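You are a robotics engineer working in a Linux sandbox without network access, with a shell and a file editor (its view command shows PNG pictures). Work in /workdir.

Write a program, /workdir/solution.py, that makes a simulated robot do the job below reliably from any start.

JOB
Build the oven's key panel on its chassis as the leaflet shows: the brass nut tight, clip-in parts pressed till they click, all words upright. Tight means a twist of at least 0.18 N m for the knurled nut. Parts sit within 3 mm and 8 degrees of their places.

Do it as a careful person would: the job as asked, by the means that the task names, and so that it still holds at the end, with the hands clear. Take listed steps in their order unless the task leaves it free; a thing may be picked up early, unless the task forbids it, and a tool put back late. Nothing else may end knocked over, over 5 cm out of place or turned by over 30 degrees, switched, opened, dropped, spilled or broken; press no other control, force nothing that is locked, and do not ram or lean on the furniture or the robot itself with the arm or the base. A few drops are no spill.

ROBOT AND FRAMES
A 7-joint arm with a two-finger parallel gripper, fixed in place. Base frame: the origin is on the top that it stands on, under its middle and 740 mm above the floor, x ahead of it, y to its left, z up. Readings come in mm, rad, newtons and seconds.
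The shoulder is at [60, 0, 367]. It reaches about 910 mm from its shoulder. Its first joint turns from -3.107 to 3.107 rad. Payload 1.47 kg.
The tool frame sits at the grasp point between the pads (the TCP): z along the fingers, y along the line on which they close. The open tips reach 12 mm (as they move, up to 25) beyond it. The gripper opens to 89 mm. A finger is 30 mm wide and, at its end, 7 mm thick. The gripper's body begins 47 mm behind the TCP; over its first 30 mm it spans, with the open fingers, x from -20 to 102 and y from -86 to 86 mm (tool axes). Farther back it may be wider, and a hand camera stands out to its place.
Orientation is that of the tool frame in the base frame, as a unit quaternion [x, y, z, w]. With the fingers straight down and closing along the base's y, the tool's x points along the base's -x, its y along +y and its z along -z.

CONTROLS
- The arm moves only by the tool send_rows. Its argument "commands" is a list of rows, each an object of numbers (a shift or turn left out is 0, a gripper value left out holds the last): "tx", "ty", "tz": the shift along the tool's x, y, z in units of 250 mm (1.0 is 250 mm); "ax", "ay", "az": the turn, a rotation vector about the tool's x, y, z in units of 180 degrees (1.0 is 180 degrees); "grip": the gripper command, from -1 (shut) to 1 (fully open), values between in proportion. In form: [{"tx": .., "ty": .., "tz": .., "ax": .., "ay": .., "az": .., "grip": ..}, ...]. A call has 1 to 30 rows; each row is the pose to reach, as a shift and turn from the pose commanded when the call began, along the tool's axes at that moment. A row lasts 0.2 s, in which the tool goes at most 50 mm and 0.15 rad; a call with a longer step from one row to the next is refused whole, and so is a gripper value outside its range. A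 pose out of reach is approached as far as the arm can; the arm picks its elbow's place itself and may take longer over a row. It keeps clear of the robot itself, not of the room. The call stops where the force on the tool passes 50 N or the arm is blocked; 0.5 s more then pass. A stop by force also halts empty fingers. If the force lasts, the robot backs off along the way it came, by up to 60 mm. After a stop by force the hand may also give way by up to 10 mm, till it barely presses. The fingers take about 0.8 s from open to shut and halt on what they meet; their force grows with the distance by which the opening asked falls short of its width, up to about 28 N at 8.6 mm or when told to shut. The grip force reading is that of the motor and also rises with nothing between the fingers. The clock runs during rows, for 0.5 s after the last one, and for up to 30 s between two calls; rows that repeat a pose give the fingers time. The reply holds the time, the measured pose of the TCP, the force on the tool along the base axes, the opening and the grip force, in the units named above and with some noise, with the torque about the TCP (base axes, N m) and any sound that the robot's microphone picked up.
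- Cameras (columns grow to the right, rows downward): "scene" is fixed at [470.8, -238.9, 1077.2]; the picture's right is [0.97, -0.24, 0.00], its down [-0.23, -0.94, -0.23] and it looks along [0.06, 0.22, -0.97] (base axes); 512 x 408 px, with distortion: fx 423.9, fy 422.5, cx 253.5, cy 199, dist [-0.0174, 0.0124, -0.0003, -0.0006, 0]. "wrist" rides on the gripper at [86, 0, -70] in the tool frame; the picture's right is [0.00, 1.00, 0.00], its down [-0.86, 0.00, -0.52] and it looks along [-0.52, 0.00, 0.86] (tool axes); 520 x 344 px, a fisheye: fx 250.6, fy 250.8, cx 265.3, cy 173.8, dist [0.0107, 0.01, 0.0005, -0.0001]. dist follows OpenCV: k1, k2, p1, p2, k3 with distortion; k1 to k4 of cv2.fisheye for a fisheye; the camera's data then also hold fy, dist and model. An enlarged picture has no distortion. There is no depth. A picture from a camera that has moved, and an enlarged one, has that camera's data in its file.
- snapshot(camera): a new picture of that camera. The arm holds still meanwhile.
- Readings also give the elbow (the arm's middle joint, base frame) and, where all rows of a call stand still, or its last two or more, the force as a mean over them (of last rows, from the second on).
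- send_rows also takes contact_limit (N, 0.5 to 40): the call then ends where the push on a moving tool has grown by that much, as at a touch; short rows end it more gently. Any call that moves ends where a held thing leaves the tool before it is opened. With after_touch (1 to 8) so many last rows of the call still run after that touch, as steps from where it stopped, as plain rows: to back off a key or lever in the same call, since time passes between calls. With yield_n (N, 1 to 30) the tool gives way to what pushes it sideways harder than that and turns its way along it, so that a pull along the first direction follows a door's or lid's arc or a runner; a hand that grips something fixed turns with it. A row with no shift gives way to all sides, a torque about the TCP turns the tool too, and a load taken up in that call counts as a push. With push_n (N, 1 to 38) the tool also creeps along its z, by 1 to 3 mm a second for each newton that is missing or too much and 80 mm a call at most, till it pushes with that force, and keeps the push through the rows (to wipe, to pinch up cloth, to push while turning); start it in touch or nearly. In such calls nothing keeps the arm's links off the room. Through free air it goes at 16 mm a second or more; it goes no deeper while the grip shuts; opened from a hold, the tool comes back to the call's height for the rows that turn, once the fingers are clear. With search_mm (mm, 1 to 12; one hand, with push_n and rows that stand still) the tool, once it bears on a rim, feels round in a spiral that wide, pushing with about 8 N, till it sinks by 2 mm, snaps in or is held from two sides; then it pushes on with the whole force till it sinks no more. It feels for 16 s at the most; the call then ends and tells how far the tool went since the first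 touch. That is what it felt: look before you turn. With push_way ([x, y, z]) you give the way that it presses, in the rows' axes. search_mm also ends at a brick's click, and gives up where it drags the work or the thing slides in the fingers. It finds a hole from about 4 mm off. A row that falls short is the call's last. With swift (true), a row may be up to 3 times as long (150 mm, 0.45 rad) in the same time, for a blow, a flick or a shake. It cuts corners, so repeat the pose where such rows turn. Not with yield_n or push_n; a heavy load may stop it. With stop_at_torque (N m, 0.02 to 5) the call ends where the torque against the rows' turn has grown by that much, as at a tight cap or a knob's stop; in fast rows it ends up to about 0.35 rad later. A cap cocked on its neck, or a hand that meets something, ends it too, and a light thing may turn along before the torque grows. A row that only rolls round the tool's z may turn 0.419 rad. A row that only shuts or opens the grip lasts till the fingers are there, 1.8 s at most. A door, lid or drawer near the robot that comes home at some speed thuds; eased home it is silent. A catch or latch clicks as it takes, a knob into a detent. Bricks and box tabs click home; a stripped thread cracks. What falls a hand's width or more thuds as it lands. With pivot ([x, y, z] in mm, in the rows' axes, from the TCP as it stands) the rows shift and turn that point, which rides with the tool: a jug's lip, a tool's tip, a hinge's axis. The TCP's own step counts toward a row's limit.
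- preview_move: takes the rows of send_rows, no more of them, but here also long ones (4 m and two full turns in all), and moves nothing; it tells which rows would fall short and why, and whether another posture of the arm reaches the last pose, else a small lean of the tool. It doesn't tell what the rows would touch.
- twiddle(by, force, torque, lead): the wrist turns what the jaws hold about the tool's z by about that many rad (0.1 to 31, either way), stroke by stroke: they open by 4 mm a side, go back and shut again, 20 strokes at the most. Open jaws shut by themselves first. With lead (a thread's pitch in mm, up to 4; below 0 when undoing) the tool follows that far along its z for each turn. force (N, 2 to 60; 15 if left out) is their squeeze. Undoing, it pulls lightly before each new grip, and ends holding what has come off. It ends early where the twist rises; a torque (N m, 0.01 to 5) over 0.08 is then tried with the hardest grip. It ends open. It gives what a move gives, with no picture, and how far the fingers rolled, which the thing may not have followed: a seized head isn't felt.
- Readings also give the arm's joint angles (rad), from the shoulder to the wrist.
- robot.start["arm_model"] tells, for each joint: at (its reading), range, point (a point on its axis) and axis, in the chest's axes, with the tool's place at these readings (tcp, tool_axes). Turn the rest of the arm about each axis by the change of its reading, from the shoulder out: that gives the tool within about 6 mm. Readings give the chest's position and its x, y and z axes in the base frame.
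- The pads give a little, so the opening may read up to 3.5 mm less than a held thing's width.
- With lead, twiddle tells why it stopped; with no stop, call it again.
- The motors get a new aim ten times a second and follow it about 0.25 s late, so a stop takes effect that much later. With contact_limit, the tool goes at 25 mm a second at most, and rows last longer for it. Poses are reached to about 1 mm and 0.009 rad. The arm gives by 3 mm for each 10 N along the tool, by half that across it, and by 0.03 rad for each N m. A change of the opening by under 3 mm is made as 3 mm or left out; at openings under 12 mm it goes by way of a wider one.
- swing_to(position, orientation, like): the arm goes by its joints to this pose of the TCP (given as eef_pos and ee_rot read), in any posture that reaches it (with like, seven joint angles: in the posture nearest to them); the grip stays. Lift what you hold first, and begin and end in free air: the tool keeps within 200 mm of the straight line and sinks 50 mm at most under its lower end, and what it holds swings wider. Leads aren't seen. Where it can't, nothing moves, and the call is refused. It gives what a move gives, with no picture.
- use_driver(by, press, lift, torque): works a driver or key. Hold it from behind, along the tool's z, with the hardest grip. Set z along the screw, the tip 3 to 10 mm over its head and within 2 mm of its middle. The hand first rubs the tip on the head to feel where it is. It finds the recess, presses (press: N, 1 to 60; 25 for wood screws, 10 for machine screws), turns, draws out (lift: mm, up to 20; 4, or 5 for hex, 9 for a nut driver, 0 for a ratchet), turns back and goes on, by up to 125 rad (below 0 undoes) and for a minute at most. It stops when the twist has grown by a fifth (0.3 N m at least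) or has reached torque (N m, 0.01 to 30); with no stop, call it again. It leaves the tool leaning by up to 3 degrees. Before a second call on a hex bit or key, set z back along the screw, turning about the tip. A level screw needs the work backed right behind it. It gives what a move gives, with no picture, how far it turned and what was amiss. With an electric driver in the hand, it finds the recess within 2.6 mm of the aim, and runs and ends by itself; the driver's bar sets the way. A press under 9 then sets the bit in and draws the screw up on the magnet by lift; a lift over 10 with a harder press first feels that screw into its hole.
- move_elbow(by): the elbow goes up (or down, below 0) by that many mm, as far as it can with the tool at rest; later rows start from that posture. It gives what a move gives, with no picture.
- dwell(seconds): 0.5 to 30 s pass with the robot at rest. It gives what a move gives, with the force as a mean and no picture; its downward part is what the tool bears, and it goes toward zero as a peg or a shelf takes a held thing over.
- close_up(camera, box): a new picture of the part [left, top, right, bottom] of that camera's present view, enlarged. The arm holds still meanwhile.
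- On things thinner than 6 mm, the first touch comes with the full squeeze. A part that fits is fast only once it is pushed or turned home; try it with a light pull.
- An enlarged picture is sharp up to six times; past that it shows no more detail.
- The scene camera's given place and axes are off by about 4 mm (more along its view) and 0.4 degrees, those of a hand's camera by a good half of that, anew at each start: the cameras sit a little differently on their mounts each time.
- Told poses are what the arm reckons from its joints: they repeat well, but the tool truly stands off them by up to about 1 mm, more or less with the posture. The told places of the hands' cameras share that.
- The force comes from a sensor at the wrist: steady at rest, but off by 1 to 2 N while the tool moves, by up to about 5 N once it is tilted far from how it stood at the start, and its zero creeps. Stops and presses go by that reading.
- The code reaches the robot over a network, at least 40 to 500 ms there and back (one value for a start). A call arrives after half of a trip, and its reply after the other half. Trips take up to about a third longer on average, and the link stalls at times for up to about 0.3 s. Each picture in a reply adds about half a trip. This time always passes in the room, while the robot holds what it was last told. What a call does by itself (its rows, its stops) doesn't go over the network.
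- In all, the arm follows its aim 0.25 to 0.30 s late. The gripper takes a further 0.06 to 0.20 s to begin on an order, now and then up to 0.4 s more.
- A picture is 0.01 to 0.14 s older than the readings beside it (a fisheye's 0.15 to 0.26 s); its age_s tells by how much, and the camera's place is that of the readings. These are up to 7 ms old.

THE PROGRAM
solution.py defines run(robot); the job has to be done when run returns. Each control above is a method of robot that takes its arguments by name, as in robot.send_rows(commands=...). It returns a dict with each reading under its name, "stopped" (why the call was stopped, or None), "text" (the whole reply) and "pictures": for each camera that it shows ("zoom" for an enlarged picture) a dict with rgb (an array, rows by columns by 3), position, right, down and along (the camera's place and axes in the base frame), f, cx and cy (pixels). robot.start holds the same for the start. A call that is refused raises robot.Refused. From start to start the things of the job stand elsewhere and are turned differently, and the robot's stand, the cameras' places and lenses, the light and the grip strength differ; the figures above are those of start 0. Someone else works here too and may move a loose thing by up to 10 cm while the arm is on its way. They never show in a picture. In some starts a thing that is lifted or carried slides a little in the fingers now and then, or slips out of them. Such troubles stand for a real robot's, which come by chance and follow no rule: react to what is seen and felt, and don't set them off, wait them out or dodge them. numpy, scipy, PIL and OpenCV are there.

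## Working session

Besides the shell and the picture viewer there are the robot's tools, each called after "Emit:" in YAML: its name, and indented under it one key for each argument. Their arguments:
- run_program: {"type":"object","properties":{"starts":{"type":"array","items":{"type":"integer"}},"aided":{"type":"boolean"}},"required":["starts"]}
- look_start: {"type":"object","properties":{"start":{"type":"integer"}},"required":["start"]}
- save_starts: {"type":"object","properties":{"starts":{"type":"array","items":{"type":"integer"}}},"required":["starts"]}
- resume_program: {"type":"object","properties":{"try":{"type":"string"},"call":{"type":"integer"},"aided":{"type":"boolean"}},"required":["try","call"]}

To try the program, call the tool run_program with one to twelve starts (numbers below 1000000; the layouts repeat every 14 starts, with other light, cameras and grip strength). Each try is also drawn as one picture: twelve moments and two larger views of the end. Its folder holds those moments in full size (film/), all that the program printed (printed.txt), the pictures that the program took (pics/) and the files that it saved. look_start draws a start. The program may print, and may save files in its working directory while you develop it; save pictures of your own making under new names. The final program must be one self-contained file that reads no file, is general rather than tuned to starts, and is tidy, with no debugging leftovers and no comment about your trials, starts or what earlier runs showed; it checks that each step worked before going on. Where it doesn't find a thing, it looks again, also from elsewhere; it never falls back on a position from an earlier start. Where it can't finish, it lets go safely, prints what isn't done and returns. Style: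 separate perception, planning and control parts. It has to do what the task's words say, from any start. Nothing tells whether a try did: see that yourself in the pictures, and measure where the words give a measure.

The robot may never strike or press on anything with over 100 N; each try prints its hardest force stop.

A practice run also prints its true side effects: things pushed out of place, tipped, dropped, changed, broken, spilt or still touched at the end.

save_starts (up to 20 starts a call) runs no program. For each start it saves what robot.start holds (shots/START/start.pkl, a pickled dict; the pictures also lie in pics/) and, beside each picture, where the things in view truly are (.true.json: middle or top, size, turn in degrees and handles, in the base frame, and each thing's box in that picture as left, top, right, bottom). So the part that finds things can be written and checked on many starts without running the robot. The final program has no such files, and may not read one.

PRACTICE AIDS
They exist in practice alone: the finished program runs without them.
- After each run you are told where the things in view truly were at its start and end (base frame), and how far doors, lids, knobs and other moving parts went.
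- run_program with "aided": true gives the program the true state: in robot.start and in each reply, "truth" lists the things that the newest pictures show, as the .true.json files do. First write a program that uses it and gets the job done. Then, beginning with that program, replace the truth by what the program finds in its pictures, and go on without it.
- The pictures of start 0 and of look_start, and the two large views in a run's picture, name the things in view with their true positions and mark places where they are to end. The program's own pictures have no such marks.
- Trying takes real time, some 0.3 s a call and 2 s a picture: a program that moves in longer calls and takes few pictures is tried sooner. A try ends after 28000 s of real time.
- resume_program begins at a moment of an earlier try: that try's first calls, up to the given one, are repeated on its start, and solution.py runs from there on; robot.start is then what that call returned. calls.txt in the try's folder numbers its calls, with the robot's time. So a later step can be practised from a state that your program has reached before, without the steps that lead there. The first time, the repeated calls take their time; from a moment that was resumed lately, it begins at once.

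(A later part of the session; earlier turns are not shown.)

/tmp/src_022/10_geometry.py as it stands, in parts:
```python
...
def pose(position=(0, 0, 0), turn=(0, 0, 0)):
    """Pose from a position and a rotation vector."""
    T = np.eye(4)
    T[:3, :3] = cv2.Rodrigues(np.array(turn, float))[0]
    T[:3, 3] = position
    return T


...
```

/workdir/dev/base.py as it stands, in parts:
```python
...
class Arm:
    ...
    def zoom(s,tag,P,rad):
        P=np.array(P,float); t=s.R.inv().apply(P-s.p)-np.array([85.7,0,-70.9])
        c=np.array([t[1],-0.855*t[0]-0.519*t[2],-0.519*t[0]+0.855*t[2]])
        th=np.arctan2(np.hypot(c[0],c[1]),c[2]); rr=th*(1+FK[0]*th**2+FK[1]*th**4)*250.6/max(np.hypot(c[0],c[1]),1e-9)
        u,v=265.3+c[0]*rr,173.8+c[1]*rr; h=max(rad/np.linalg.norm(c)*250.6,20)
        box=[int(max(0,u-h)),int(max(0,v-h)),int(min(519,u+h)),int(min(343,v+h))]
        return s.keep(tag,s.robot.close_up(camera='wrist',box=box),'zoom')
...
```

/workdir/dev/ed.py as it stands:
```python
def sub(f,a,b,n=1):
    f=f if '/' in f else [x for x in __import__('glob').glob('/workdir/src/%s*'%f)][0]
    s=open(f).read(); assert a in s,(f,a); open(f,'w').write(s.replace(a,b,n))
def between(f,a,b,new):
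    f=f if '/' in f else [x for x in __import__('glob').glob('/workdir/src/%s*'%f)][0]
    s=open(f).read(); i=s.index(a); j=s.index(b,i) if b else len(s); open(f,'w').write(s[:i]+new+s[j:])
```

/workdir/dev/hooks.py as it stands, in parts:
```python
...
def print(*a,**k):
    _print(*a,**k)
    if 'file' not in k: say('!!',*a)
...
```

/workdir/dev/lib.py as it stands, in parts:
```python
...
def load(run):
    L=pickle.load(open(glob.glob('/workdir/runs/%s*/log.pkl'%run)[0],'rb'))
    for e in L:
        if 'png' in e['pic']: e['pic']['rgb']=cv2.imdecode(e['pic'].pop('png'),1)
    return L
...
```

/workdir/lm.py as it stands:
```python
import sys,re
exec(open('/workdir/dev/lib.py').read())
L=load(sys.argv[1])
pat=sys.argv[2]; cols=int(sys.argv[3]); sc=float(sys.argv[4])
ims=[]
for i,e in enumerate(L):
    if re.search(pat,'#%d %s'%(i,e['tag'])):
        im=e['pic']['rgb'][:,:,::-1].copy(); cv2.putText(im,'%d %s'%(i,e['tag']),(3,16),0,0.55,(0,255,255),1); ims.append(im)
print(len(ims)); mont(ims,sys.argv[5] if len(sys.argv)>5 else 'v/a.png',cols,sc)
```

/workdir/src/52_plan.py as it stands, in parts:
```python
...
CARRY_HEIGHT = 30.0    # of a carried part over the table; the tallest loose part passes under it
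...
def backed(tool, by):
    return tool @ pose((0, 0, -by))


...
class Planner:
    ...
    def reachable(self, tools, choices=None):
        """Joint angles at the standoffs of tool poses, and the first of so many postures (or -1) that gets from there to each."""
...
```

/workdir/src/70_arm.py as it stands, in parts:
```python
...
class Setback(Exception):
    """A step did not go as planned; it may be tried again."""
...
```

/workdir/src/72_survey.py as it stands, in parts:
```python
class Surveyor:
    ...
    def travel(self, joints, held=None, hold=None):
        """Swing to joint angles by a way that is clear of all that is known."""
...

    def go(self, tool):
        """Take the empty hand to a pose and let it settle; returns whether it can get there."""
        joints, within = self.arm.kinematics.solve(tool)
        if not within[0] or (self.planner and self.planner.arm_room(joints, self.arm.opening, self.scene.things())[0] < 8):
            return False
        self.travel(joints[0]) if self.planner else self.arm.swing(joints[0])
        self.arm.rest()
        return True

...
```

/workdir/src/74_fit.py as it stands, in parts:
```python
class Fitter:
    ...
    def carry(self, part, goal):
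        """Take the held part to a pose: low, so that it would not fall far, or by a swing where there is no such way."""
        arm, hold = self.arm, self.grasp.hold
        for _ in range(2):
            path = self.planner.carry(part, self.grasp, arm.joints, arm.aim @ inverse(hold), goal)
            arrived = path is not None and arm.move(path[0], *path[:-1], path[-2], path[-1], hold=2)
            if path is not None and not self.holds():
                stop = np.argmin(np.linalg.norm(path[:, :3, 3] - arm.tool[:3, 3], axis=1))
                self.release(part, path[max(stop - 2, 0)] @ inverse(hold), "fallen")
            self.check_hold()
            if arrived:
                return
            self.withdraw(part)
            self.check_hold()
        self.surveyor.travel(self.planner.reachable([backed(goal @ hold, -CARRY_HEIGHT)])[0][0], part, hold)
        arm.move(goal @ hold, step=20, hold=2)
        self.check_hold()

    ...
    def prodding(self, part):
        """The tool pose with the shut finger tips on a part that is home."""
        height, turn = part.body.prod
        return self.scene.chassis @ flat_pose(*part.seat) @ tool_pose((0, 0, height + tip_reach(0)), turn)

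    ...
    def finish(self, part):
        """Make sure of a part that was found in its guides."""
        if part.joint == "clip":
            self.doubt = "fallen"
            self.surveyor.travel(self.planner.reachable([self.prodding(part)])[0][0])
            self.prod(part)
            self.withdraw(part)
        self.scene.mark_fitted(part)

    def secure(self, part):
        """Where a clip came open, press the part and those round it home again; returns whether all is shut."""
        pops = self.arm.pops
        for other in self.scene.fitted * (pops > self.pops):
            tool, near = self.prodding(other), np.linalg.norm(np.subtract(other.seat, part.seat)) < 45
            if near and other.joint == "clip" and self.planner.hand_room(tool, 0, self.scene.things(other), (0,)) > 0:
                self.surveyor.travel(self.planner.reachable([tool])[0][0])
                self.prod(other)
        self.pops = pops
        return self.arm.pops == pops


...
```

```bash
cd /workdir; python3 - <<'E'
exec(open('dev/ed.py').read())
sub('72','''    def go(self, tool):''','''    def approach(self, tool, held=None, hold=None):
        """Swing to the standoff of a tool pose."""
        (joints,), (posture,) = self.planner.reachable([tool])
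        if posture < 0:
            raise Setback("the place is out of reach")
        self.travel(joints, held, hold)

    def go(self, tool):''')
sub('74','self.surveyor.travel(self.planner.reachable([backed(goal @ hold, -CARRY_HEIGHT)])[0][0], part, hold)','self.surveyor.approach(backed(goal @ hold, -CARRY_HEIGHT), part, hold)')
sub('74','self.surveyor.travel(self.planner.reachable([self.prodding(part)])[0][0])','self.surveyor.approach(self.prodding(part))')
sub('74','self.surveyor.travel(self.planner.reachable([tool])[0][0])','self.surveyor.approach(tool)')
E
ls runs/024_start76/film | tail -5; ls v pics | head -60; python3 - <<'E'
import glob,pickle
for r in ('011_start14','010_start3'):
    L=pickle.load(open('/workdir/runs/%s/log.pkl'%r,'rb')); print(r,[(i,e['tag']) for i,e in enumerate(L) if 'leaf' in e['tag']])
E
ls runs | head -30
```

```text
07_251s.png
08_404s.png
09_569s.png
10_702s.png
11_831s.png
pics:

v:
1.png
2.png
3.png
a.png
b.png
sc.png
t44a.txt
t44b.txt
wr.png
011_start14 [(13, 'leaf')]
010_start3 [(13, 'leaf')]
002_start1
003_start0
004_start0
005_start4
006_start4
007_start9
008_start13
009_start4
010_start3
011_start14
011_start15
011_start16
011_start18
011_start19
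011_start20
011_start21
011_start22
011_start23
011_start25
011_start26
011_start27
012_start14
013_start14
014_start15
014_start16
014_start18
014_start20
014_start26
014_start27
015_start18
```

View /workdir/runs/024_start76/film.png

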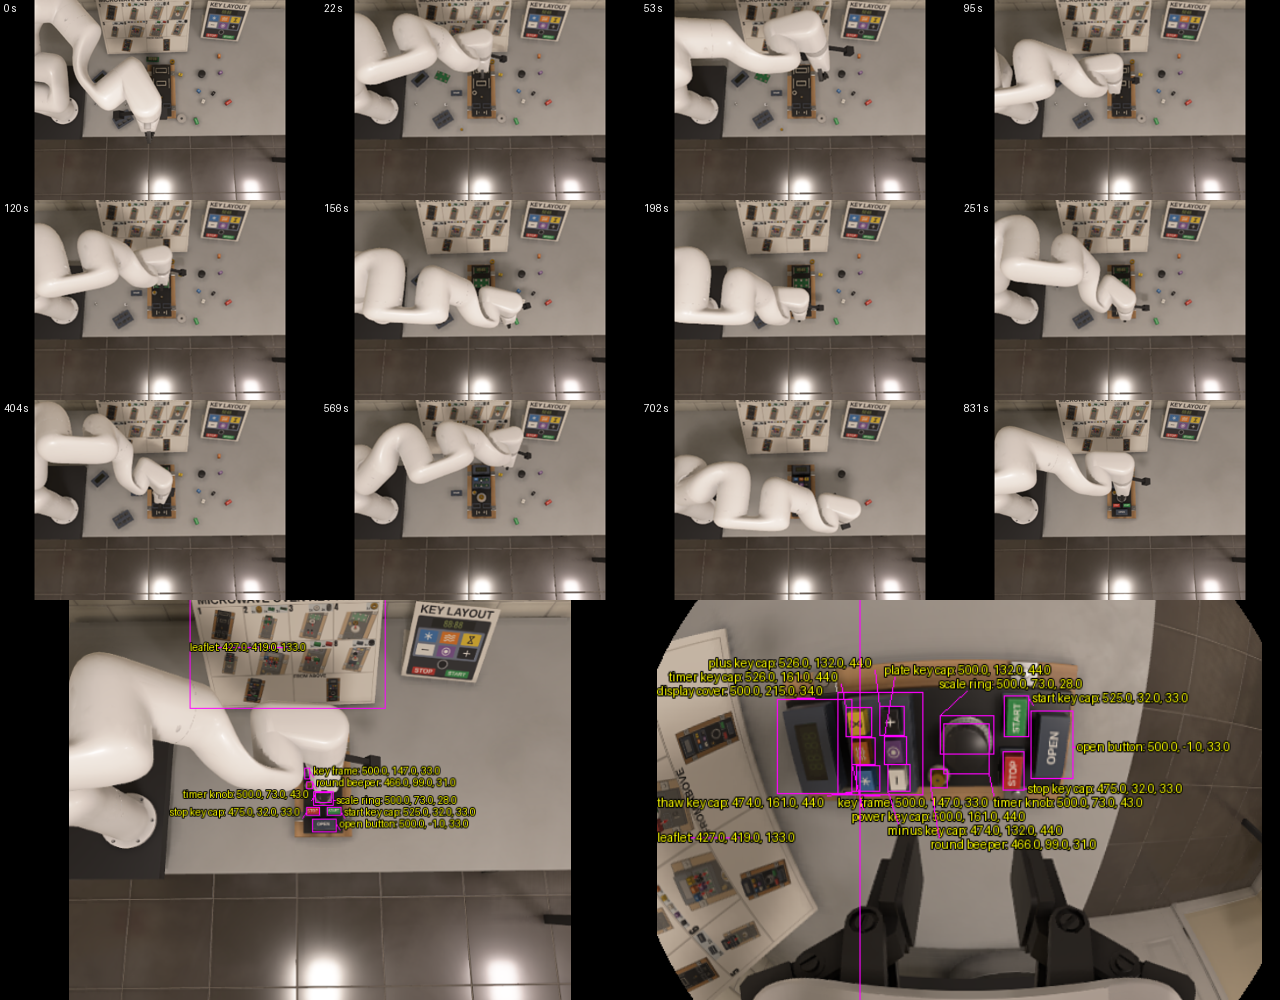

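```bash
cd /workdir; ls runs/002_start1/pics runs/003_start0/pics runs/004_start0/pics | head -80; python3 lm.py 024_start76 'sight (scale ring|timer knob)|confirm (scale ring|timer knob|knurled|display cover)' 3 0.8
```

```text
runs/002_start1/pics:
000_scene.json
000_scene.png
000_wrist.json
000_wrist.png

runs/003_start0/pics:
000_scene.json
000_scene.png
000_wrist.json
000_wrist.png
001_zoom.json
001_zoom.png
002_zoom.json
002_zoom.png
003_zoom.json
003_zoom.png
004_zoom.json
004_zoom.png
005_zoom.json
005_zoom.png
006_zoom.json
006_zoom.png
007_zoom.json
007_zoom.png
008_zoom.json
008_zoom.png
009_zoom.json
009_zoom.png
010_zoom.json
010_zoom.png
011_zoom.json
011_zoom.png
012_zoom.json
012_zoom.png
013_zoom.json
013_zoom.png

runs/004_start0/pics:
000_scene.json
000_scene.png
000_wrist.json
000_wrist.png
002_scene.json
002_scene.png
003_wrist.json
003_wrist.png
005_wrist.json
005_wrist.png
006_zoom.json
006_zoom.png
008_wrist.json
008_wrist.png
009_zoom.json
009_zoom.png
011_wrist.json
011_wrist.png
013_zoom.json
013_zoom.png
015_wrist.json
015_wrist.png
017_wrist.json
017_wrist.png
018_zoom.json
018_zoom.png
6
```

View /workdir/v/a.png

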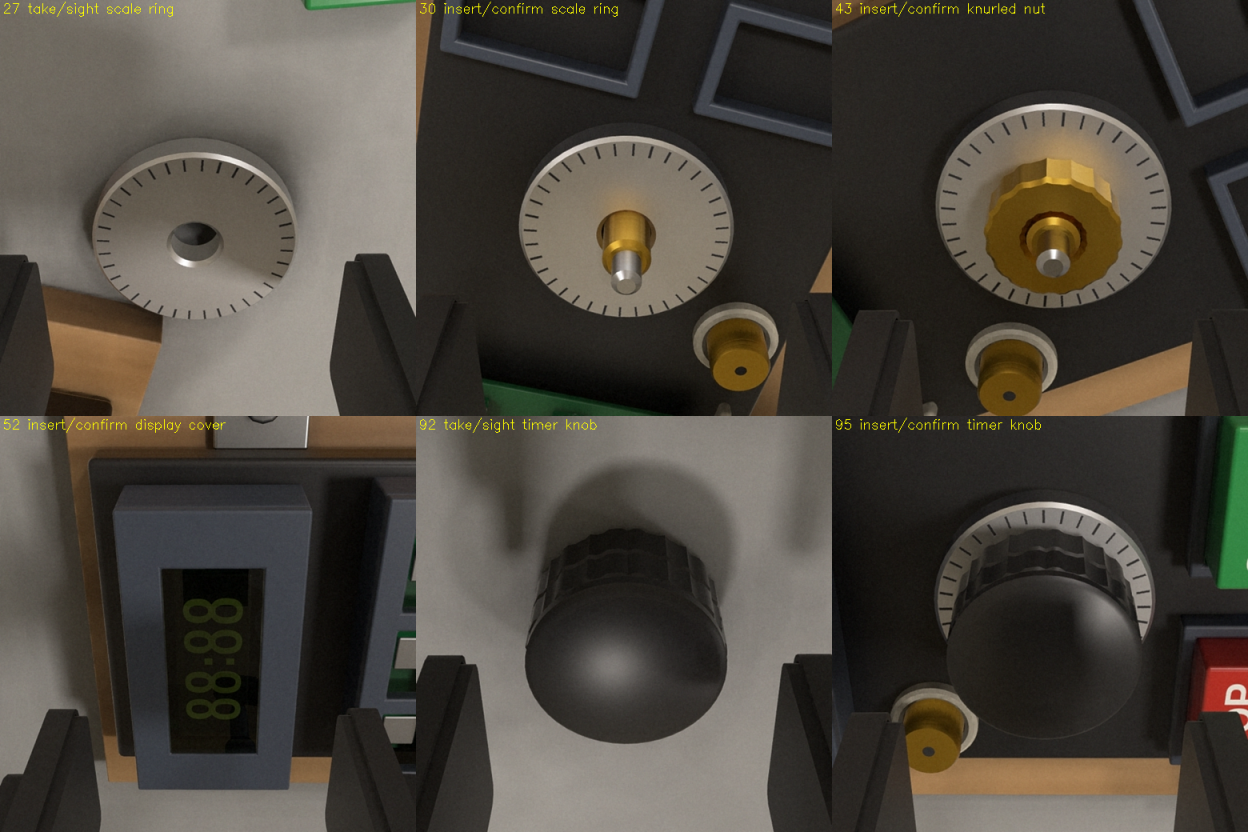

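```bash
cd /workdir; python3 - <<'E'
import cv2,glob,numpy as np
fs=sorted(glob.glob('runs/003_start0/pics/*zoom.png')); ims=[cv2.resize(cv2.imread(f),(300,300)) for f in fs]+[np.zeros((300,300,3),'u1')]*2
cv2.imwrite('v/b.png',np.vstack([np.hstack(ims[i:i+5]) for i in (0,5,10)]))
fs=sorted(glob.glob('runs/004_start0/pics/*zoom.png')); print(fs)
ims=[cv2.resize(cv2.imread(f),(640,640)) for f in fs]
cv2.imwrite('v/a.png',np.vstack([np.hstack(ims[i:i+2]) for i in (0,2)]))
E
```

```text
['runs/004_start0/pics/006_zoom.png', 'runs/004_start0/pics/009_zoom.png', 'runs/004_start0/pics/013_zoom.png', 'runs/004_start0/pics/018_zoom.png']
```

View /workdir/v/b.png

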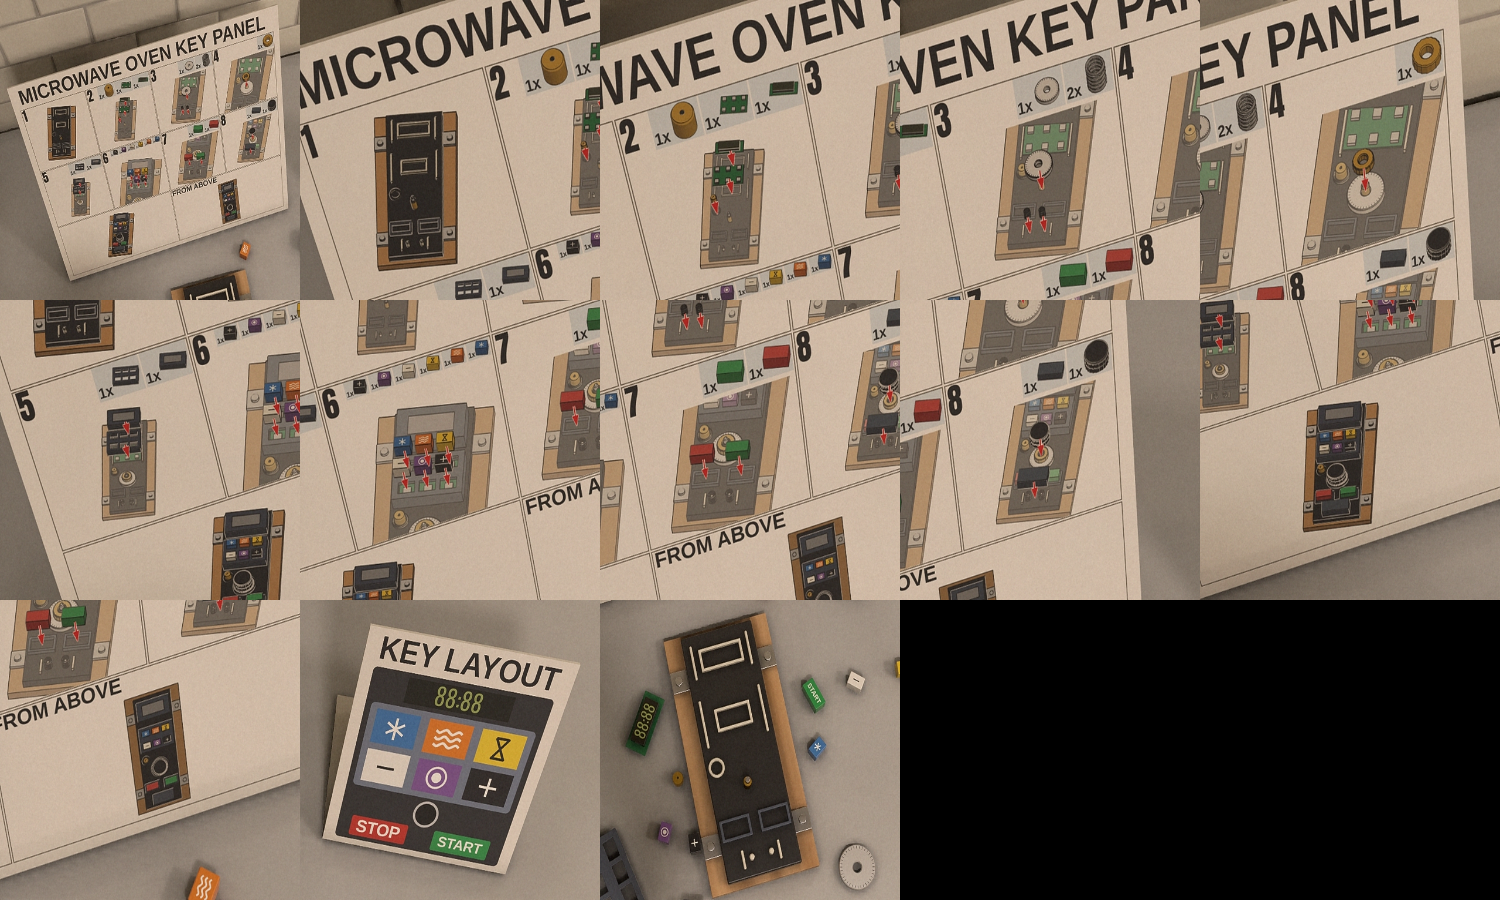

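```bash
cd /workdir; cat mk.sh; ./mk.sh; python3 - <<'E'
import ast,re,collections
s=open('solution.py').read(); t=ast.parse(s)
names=collections.Counter(re.findall(r'[A-Za-z_]\w*',s))
for n in ast.walk(t):
    if isinstance(n,(ast.FunctionDef,ast.ClassDef)) and names[n.name]<2: print('unused',n.name)
    if isinstance(n,ast.Name) and isinstance(n.ctx,ast.Store) and names[n.id]<2: print('unused var',n.id,n.lineno)
    if isinstance(n,ast.alias) and names[(n.asname or n.name)]<2: print('import',n.name)
    if isinstance(n,ast.FunctionDef):
        loads={m.id for m in ast.walk(n) if isinstance(m,ast.Name) and isinstance(m.ctx,ast.Load)}
        for a in n.args.args:
            if a.arg not in loads and a.arg!='self': print('unused arg',n.name,a.arg)
        for m in ast.walk(n):
            if isinstance(m,ast.Name) and isinstance(m.ctx,ast.Store) and m.id not in loads and m.id!='_': print('unused local',n.name,m.id)
L=s.split('\n'); print(len(L),collections.Counter(min(len(l)//10*10,150) for l in L if len(l)>110))
for i,l in enumerate(L):
    if len(l)>130: print(i+1,len(l),l.strip()[:110])
E
```

```text
#!/bin/bash
# mk.sh            -> clean solution.py
# mk.sh hooks      -> with tracing
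# mk.sh EXPERIMENT -> with tracing and dev/EXPERIMENT.py (defines experiment(robot))
cd /workdir
if [ -z "$1" ]; then cat src/*.py > solution.py
elif [ "$1" = hooks ]; then cat src/*.py dev/hooks.py > solution.py
else cat src/*.py dev/hooks.py dev/$1.py > solution.py; fi
python3 -m py_compile solution.py
unused __post_init__
2318 Counter({110: 81, 120: 73, 130: 14, 140: 2})
511 132 knob = Body((36, 36, 21), peg_shape(18.1, 21.3, 0.8, 0.1).circle(14.4, 0, (0, -1), (-1, 0)), 19, 6.3, 8, round
979 132 if new.part not in chosen and not any(overlap(new.part.body, new.pose, old.part.body, old.pose) for old in cho
1062 131 """How like the body a view is for each of its turns and about each of some nearby centres: (scores, column of
1069 147 flat, shown = view.flat(plane, line, line, cv2.GaussianBlur(np.dstack([view.shade, strange]), (0, 0), 0.2 * st
1278 131 step = np.linalg.solve(slopes @ slopes.transpose(0, 2, 1) + 100 * np.eye(free.sum()), slopes @ miss[..., None]
1457 141 yield Grasp(place, hold, (width, width + 1), min(width + 2 * gap, FULL_OPENING), False, costs[index] + gap_cos
1486 132 left = (postures < 0) & (np.linalg.norm(ends[:, 1, :2, 3], axis=1) < (330 if kept == 4 else 760 if posture els
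1490 134 postures[left] = np.where(within[::2] & within[1::2] & (np.abs(joints[::2] - joints[1::2]).max(1) < 1.0), post
1535 136 if posture < 0 or (best and grasp.cost >= best.cost) or self.hand_room(grasp.tool, grasp.opening, things, (0,)
1537 132 room = min(self.hand_room(grasp.tool, grasp.opening, things), self.arm_room(joints[None], grasp.opening, thing
1580 131 """For one tool pose after the other, whether it is reached with room to spare and the wrist no more bent than
1769 131 if not self.move(*self.kinematics.forward(np.linspace(start, start + gone * (joints - start), 6))[0][1:], step
1932 132 if reach > 25 and sighting.quality > 0.25 and np.linalg.norm((centre - point)[:2]) > (55 if sighting.quality >
```

```bash
cd /workdir; cp -r src /tmp/src_before_wrap; grep -nE '^.{121,}$' src/*.py | cut -d: -f1- | sed 's#src/##; s#_[a-z]*\.py##' | sed -E 's/:( +)/: /'
```

```text
10:62: return pose(turn=unit(axis if np.linalg.norm(axis) > 1e-9 else (1, 0, 0)) * np.arctan2(np.linalg.norm(axis), np.dot(a, b)))
10:171: return np.reshape(self.blocks + [(x - r, y - r, z0, x + r, y + r, z1) for x, y, r, z0, z1 in self.posts], (-1, 2, 3))
10:180: outside += [np.c_[np.hypot(*(points[:, :2] - (x, y)).T) - radius, np.maximum(z0 - points[:, 2], points[:, 2] - z1)]
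10:182: return np.min([np.linalg.norm(np.maximum(out, 0), axis=1) + np.minimum(out.max(1), 0) for out in outside], axis=0)
10:214: hidden |= (first < last) & (np.linalg.norm(offset + ray[:, :2] * nearest[:, None], axis=1) < radius + margin)
20:144: (radius - chamfer, height), (bore + 1, height), (bore, height - 1), (bore, 1), (bore + 1, 0)])
20:197: shape.turned([(0, 0.4), (3.05, 0.4), (3.05, 9.7), (1.85, 10.9), (0, 10.9)], (side * 12.5, OPEN_Y), tone=1, count=12)
20:198: shape.turned([(7.22, 0.6), (9.45, 0.6), (10.35, 1.5), (10.35, 4), (9.45, 4.9), (8.12, 4.9), (7.22, 4), (7.22, 1.8), (8, 0.6)],
20:222:ROBOT_STAND = Shape().block((400, 346), 68, 102, (-59, 43)).block((320, 230), 0, 70, (-50, 10)).post(72, 100, 440, (60, 0))
20:240: knob = Body((36, 36, 21), peg_shape(18.1, 21.3, 0.8, 0.1).circle(14.4, 0, (0, -1), (-1, 0)), 19, 6.3, 8, round=True, hollow=9.5)
32:75: pixels = view.pixels(np.float32(apply(camera @ guess, edges.points)) + np.float32(shifts @ camera[:3, :3].T)[:, None])
32:77: return np.maximum(grain[..., 0] * (x * x - y * y) + grain[..., 1] * 2 * x * y, 0) @ edges.weight / edges.weight.sum()
34:39: rough = search(shape, view, [flat_pose(x, y, 0, turn) @ SHEET_LEAN for turn in turns], grid(reach, 6), 2.5, covers, 6)
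34:96: miss += 0.3 * (0.7 - min(np.percentile(np.abs(view.sample(view.project(apply(place, inside)), detail)), 30) / 0.12, 1))
34:109: return [cv2.matchTemplate(np.ascontiguousarray(image), mark, cv2.TM_CCOEFF_NORMED).max() * contrast / np.hypot(contrast, 2.0)
34:174: for guess in search(body.shape, view, guesses, spots - middle, step, covers, 2 + len(rows) * step ** 2 // 500):
34:198: if new.part not in chosen and not any(overlap(new.part.body, new.pose, old.part.body, old.pose) for old in chosen.values()):
36:4: """A closer sight of what stands upright within reach of the guessed pose, which is one of a few parts of the same build."""
36:19: """Whether a held body has moved in the fingers between two views of the hand camera; its place is that in the first."""
36:34: likeness = np.array([np.corrcoef(steps[0][rows, columns], steps[1][np.clip(rows + by, 0, len(ys) - 1), columns])[0, 1]
38:25: """Directions in a body's frame, and for each its edges as seen from there: points, spans, outward normals, shares."""
38:31: rim = edges.outline & ~body.solid.hides(edges.points + 1.5 * edges.out - 100 * toward, body.centre + 1e4 * toward)
38:41: return np.array([(pose(turn=(0, 0, yaw)) @ tilt)[:3, :3] for tilt in tilts for yaw in np.arange(0, 2 * np.pi, spin)])
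38:45: """How like the body a view is for each of its turns and about each of some nearby centres: (scores, column of each centre)."""
38:52: flat, shown = view.flat(plane, line, line, cv2.GaussianBlur(np.dstack([view.shade, strange]), (0, 0), 0.2 * step * view.pixels_per_mm(middle)))
38:54: layers = [np.maximum(grain @ np.float32([np.cos(twice), np.sin(twice)]), 0) for twice in np.arange(bins) * 2 * np.pi / bins]
38:61: places = np.c_[index(points, normals), index(points + 1.3 * step * outs, bins), index(points - 1.3 * step * outs, bins)]
38:64: templates = sparse.csr_matrix((np.float32(weights.ravel()), places.ravel(), np.arange(len(turns) + 1) * weights.shape[1]))
38:74: heights = body.size[0] / 2 * np.hypot(turns[:, 2, 0], turns[:, 2, 1]) + body.size[2] / 2 * np.abs(turns[:, 2, 2])
38:99: """A sighting from a fit to several views: edges, colour and print count for it, a clash with other things against it."""
38:102: clash = np.mean(clearance(scene.things(part), inner[:, None], 0.0, floor=False) < -0.8) + np.mean(inner[:, 2] < -0.8)
38:103: quality = fit.score * min(1.0, fit.seen / 0.7) - np.median([surface_miss(part, view, place, scene.table) for view in views])
38:141: found.append(settle(sighting.pose @ body.rolled((quarter * np.pi / 2, 0, 0)) @ body.rolled((0, 0, half * np.pi)),
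50:12: POSTURES = [((0, 0.4, 0, 2.0, 0, 0.8, 0), 2), ((0, 0.4, 0, 2.9, 2.5, 0.1, 0), 4), ((0, 0.4, 0, 2.9, -2.5, 0.1, 0), 4),
50:59: step = np.linalg.solve(slopes @ slopes.transpose(0, 2, 1) + 100 * np.eye(free.sum()), slopes @ miss[..., None])[..., 0]
50:69: """Joint angles along a path of tool poses, with the elbow up where it can be; None where the arm can't follow."""
52:53: landing: tuple = (np.eye(4), np.eye(4))    # on a spot of the table: its pose as it is let go, and as it comes to lie
52:95: (0,) if body.round else (0, 1), (0, 15, 25, 35, 45, 55, -12, -20), (0, -4, 4, -8, 8, -12, 12, -16, 16), heights):
52:111: for lean, twist in itertools.product(np.radians((0, 7, -7)), np.radians((0,) if body.round else (0, 15, -15, 30, -30))):
52:113: bites = abs(lean) * (span + 10) < body.size[2] - 7 and (span * abs(np.sin(twist)) + 30 < max(body.size[:2]) or not twist)
52:115: leaning = shifted(hold @ pose((0, 0, tip), (lean, 0, 0)) @ pose((0, 0, -tip)), abs(lean) * (span / 2 + 10) * UP)
52:147: tips = np.array(list(itertools.product(np.arange(-18, 19, 2.0), contact[:, 1].min() + 4.5 * 1.12 ** np.arange(15))))
52:150: corners = np.insert(tips, 1, 0, axis=1)[:, None] + box_corners((-15, -width / 2 - 9, 0), (15, width / 2 + 9, 0))[::2]
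52:159: yield Grasp(place, hold, (width, width + 1), min(width + 2 * gap, FULL_OPENING), False, costs[index] + gap_cost, ways[index])
52:184: """Joint angles at the standoffs of tool poses, and the first of so many postures (or -1) that gets from there to each."""
52:188: left = (postures < 0) & (np.linalg.norm(ends[:, 1, :2, 3], axis=1) < (330 if kept == 4 else 760 if posture else np.inf))
52:192: postures[left] = np.where(within[::2] & within[1::2] & (np.abs(joints[::2] - joints[1::2]).max(1) < 1.0), posture, -1)
52:205: for turn, axis, side in itertools.product(np.arange(0, np.pi, np.pi / 12) if body.round else (0,), range(3), (1, -1)):
52:221: """The best grasp of a loose part; biases are (tool pose, cost) pairs for grasps that are turned like that pose."""
52:230: tips = np.array([apply(grasp.tool, tip_points(round(grasp.opening))) for grasp in grasps[first:first + 150]])
52:237: if posture < 0 or (best and grasp.cost >= best.cost) or self.hand_room(grasp.tool, grasp.opening, things, (0,)) < spare:
52:239: room = min(self.hand_room(grasp.tool, grasp.opening, things), self.arm_room(joints[None], grasp.opening, things)[0])
52:241: lands = grasp.direct or self.hand_room(grasp.landing[0] @ grasp.hold, grasp.parting, [], (0,)) > self.EASY_ROOM
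52:255: costs = np.linalg.norm(spots - near, axis=1) / 100 + 2 * across - np.minimum(room, 35) / 12 + np.maximum(awkward, 0) / 20
52:261: for spot in spots[[index for index in np.argsort(costs) if room[index] > 10 and scene.from_edge(spots[index]) > 60]]:
52:264: if any(self.easy([frame @ after.tool for after in following], [after.opening for after in following], things)):
52:276: if self.carry(part, grasp, joints, start, shifted(spot @ grasp.landing[0], CARRY_HEIGHT * UP), 1) is not None:
52:282: """For one tool pose after the other, whether it is reached with room to spare and the wrist no more bent than it needs."""
52:290: """Points to go by, the best first: ways that are short and pass little over things or along the table's edge."""
52:291: vias = apply(self.scene.chassis, list(itertools.product(np.arange(-300, 301, 25.0), np.arange(-175, 151, 25.0), [0])))
52:296: gaps = clearance(self.scene.things(part), points[:, None] + UP * [[6], [85]], part.body.size[1] / 2, floor=False)
52:305: """Tool poses that take a held part by a via just over what stands on the way, turning it before or at the via."""
52:311: count = int(np.ceil(max(np.linalg.norm(b - a) / 24, (last - first) * (abs(turn) + np.linalg.norm(tilt)) / 0.135)))
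52:320: clear = clearance(self.scene.things(part, fixtures=False), tried, 0.0, floor=False).reshape(len(places), -1) > 7.5
52:322: needed[0], needed[-1] = max(needed[0], start[2, 3] - places[0][2, 3]), max(needed[-1], goal[2, 3] - places[-1][2, 3])
52:323: return np.array([shifted(place, lift * UP) @ grasp.hold for place, lift in zip(places, needed)] + [goal @ grasp.hold])
52:352: ways = [first + between + last for between in ([], middle) for first in self.raised(start) for last in self.raised(goal)]
52:356: path = np.concatenate([np.linspace(a, b, int(np.abs(b - a).max() / 0.06) + 2) for a, b in zip(ends, ends[1:])])
70:70: row = dict(zip(("tx", "ty", "tz", "ax", "ay", "az"), np.r_[change[:3, 3] / 250, turn_of(change) / np.pi].tolist()))
70:106: if not self.move(*self.kinematics.forward(np.linspace(start, start + gone * (joints - start), 6))[0][1:], step=25):
70:147: picture = self.call("close_up", camera="wrist", box=[int(value) for value in np.round(box)])["pictures"]["zoom"]
72:34: if not within[0] or (self.planner and self.planner.arm_room(joints, self.arm.opening, self.scene.things())[0] < 8):
72:87: """Look the whole table over for the parts that are not fitted yet; again from the sides while one is in doubt."""
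72:91: for camera_x, x0, x1, pitch in ((330, 60, 340, 0), (420, 270, 550, 15), (640, 480, 760, 15), (800, 690, 970, 20)):
72:93: sightings += self.scan((x0, y - 270, x1, y + 30), wanted) + self.scan((x0, y - 10, x1, y + 290), wanted)
72:106: known = [Sighting(other, place, 0.6, True) for other, place in self.scene.loose.items() if other.body is part.body]
72:121: if reach > 25 and sighting.quality > 0.25 and np.linalg.norm((centre - point)[:2]) > (55 if sighting.quality > 0.7 else 25):
74:137: grasp = self.sight(part) and self.planner.grasp(part, arm.joints, biases + [(planned.tool, -4.0)], self.spare)
74:167: """Take the held part to a pose: low, so that it would not fall far, or by a swing where there is no such way."""
74:187: while (spot := self.planner.rest_spot(part, grasp, arm.joints, arm.aim @ inverse(grasp.hold), blocked)) is not None:
74:209: fit = refine(scene.assembly(), [view], scene.chassis, (0.7, 0.7, 0.1, 0.001, 0.001, 0.001), [(part.body.solid, held)])
```

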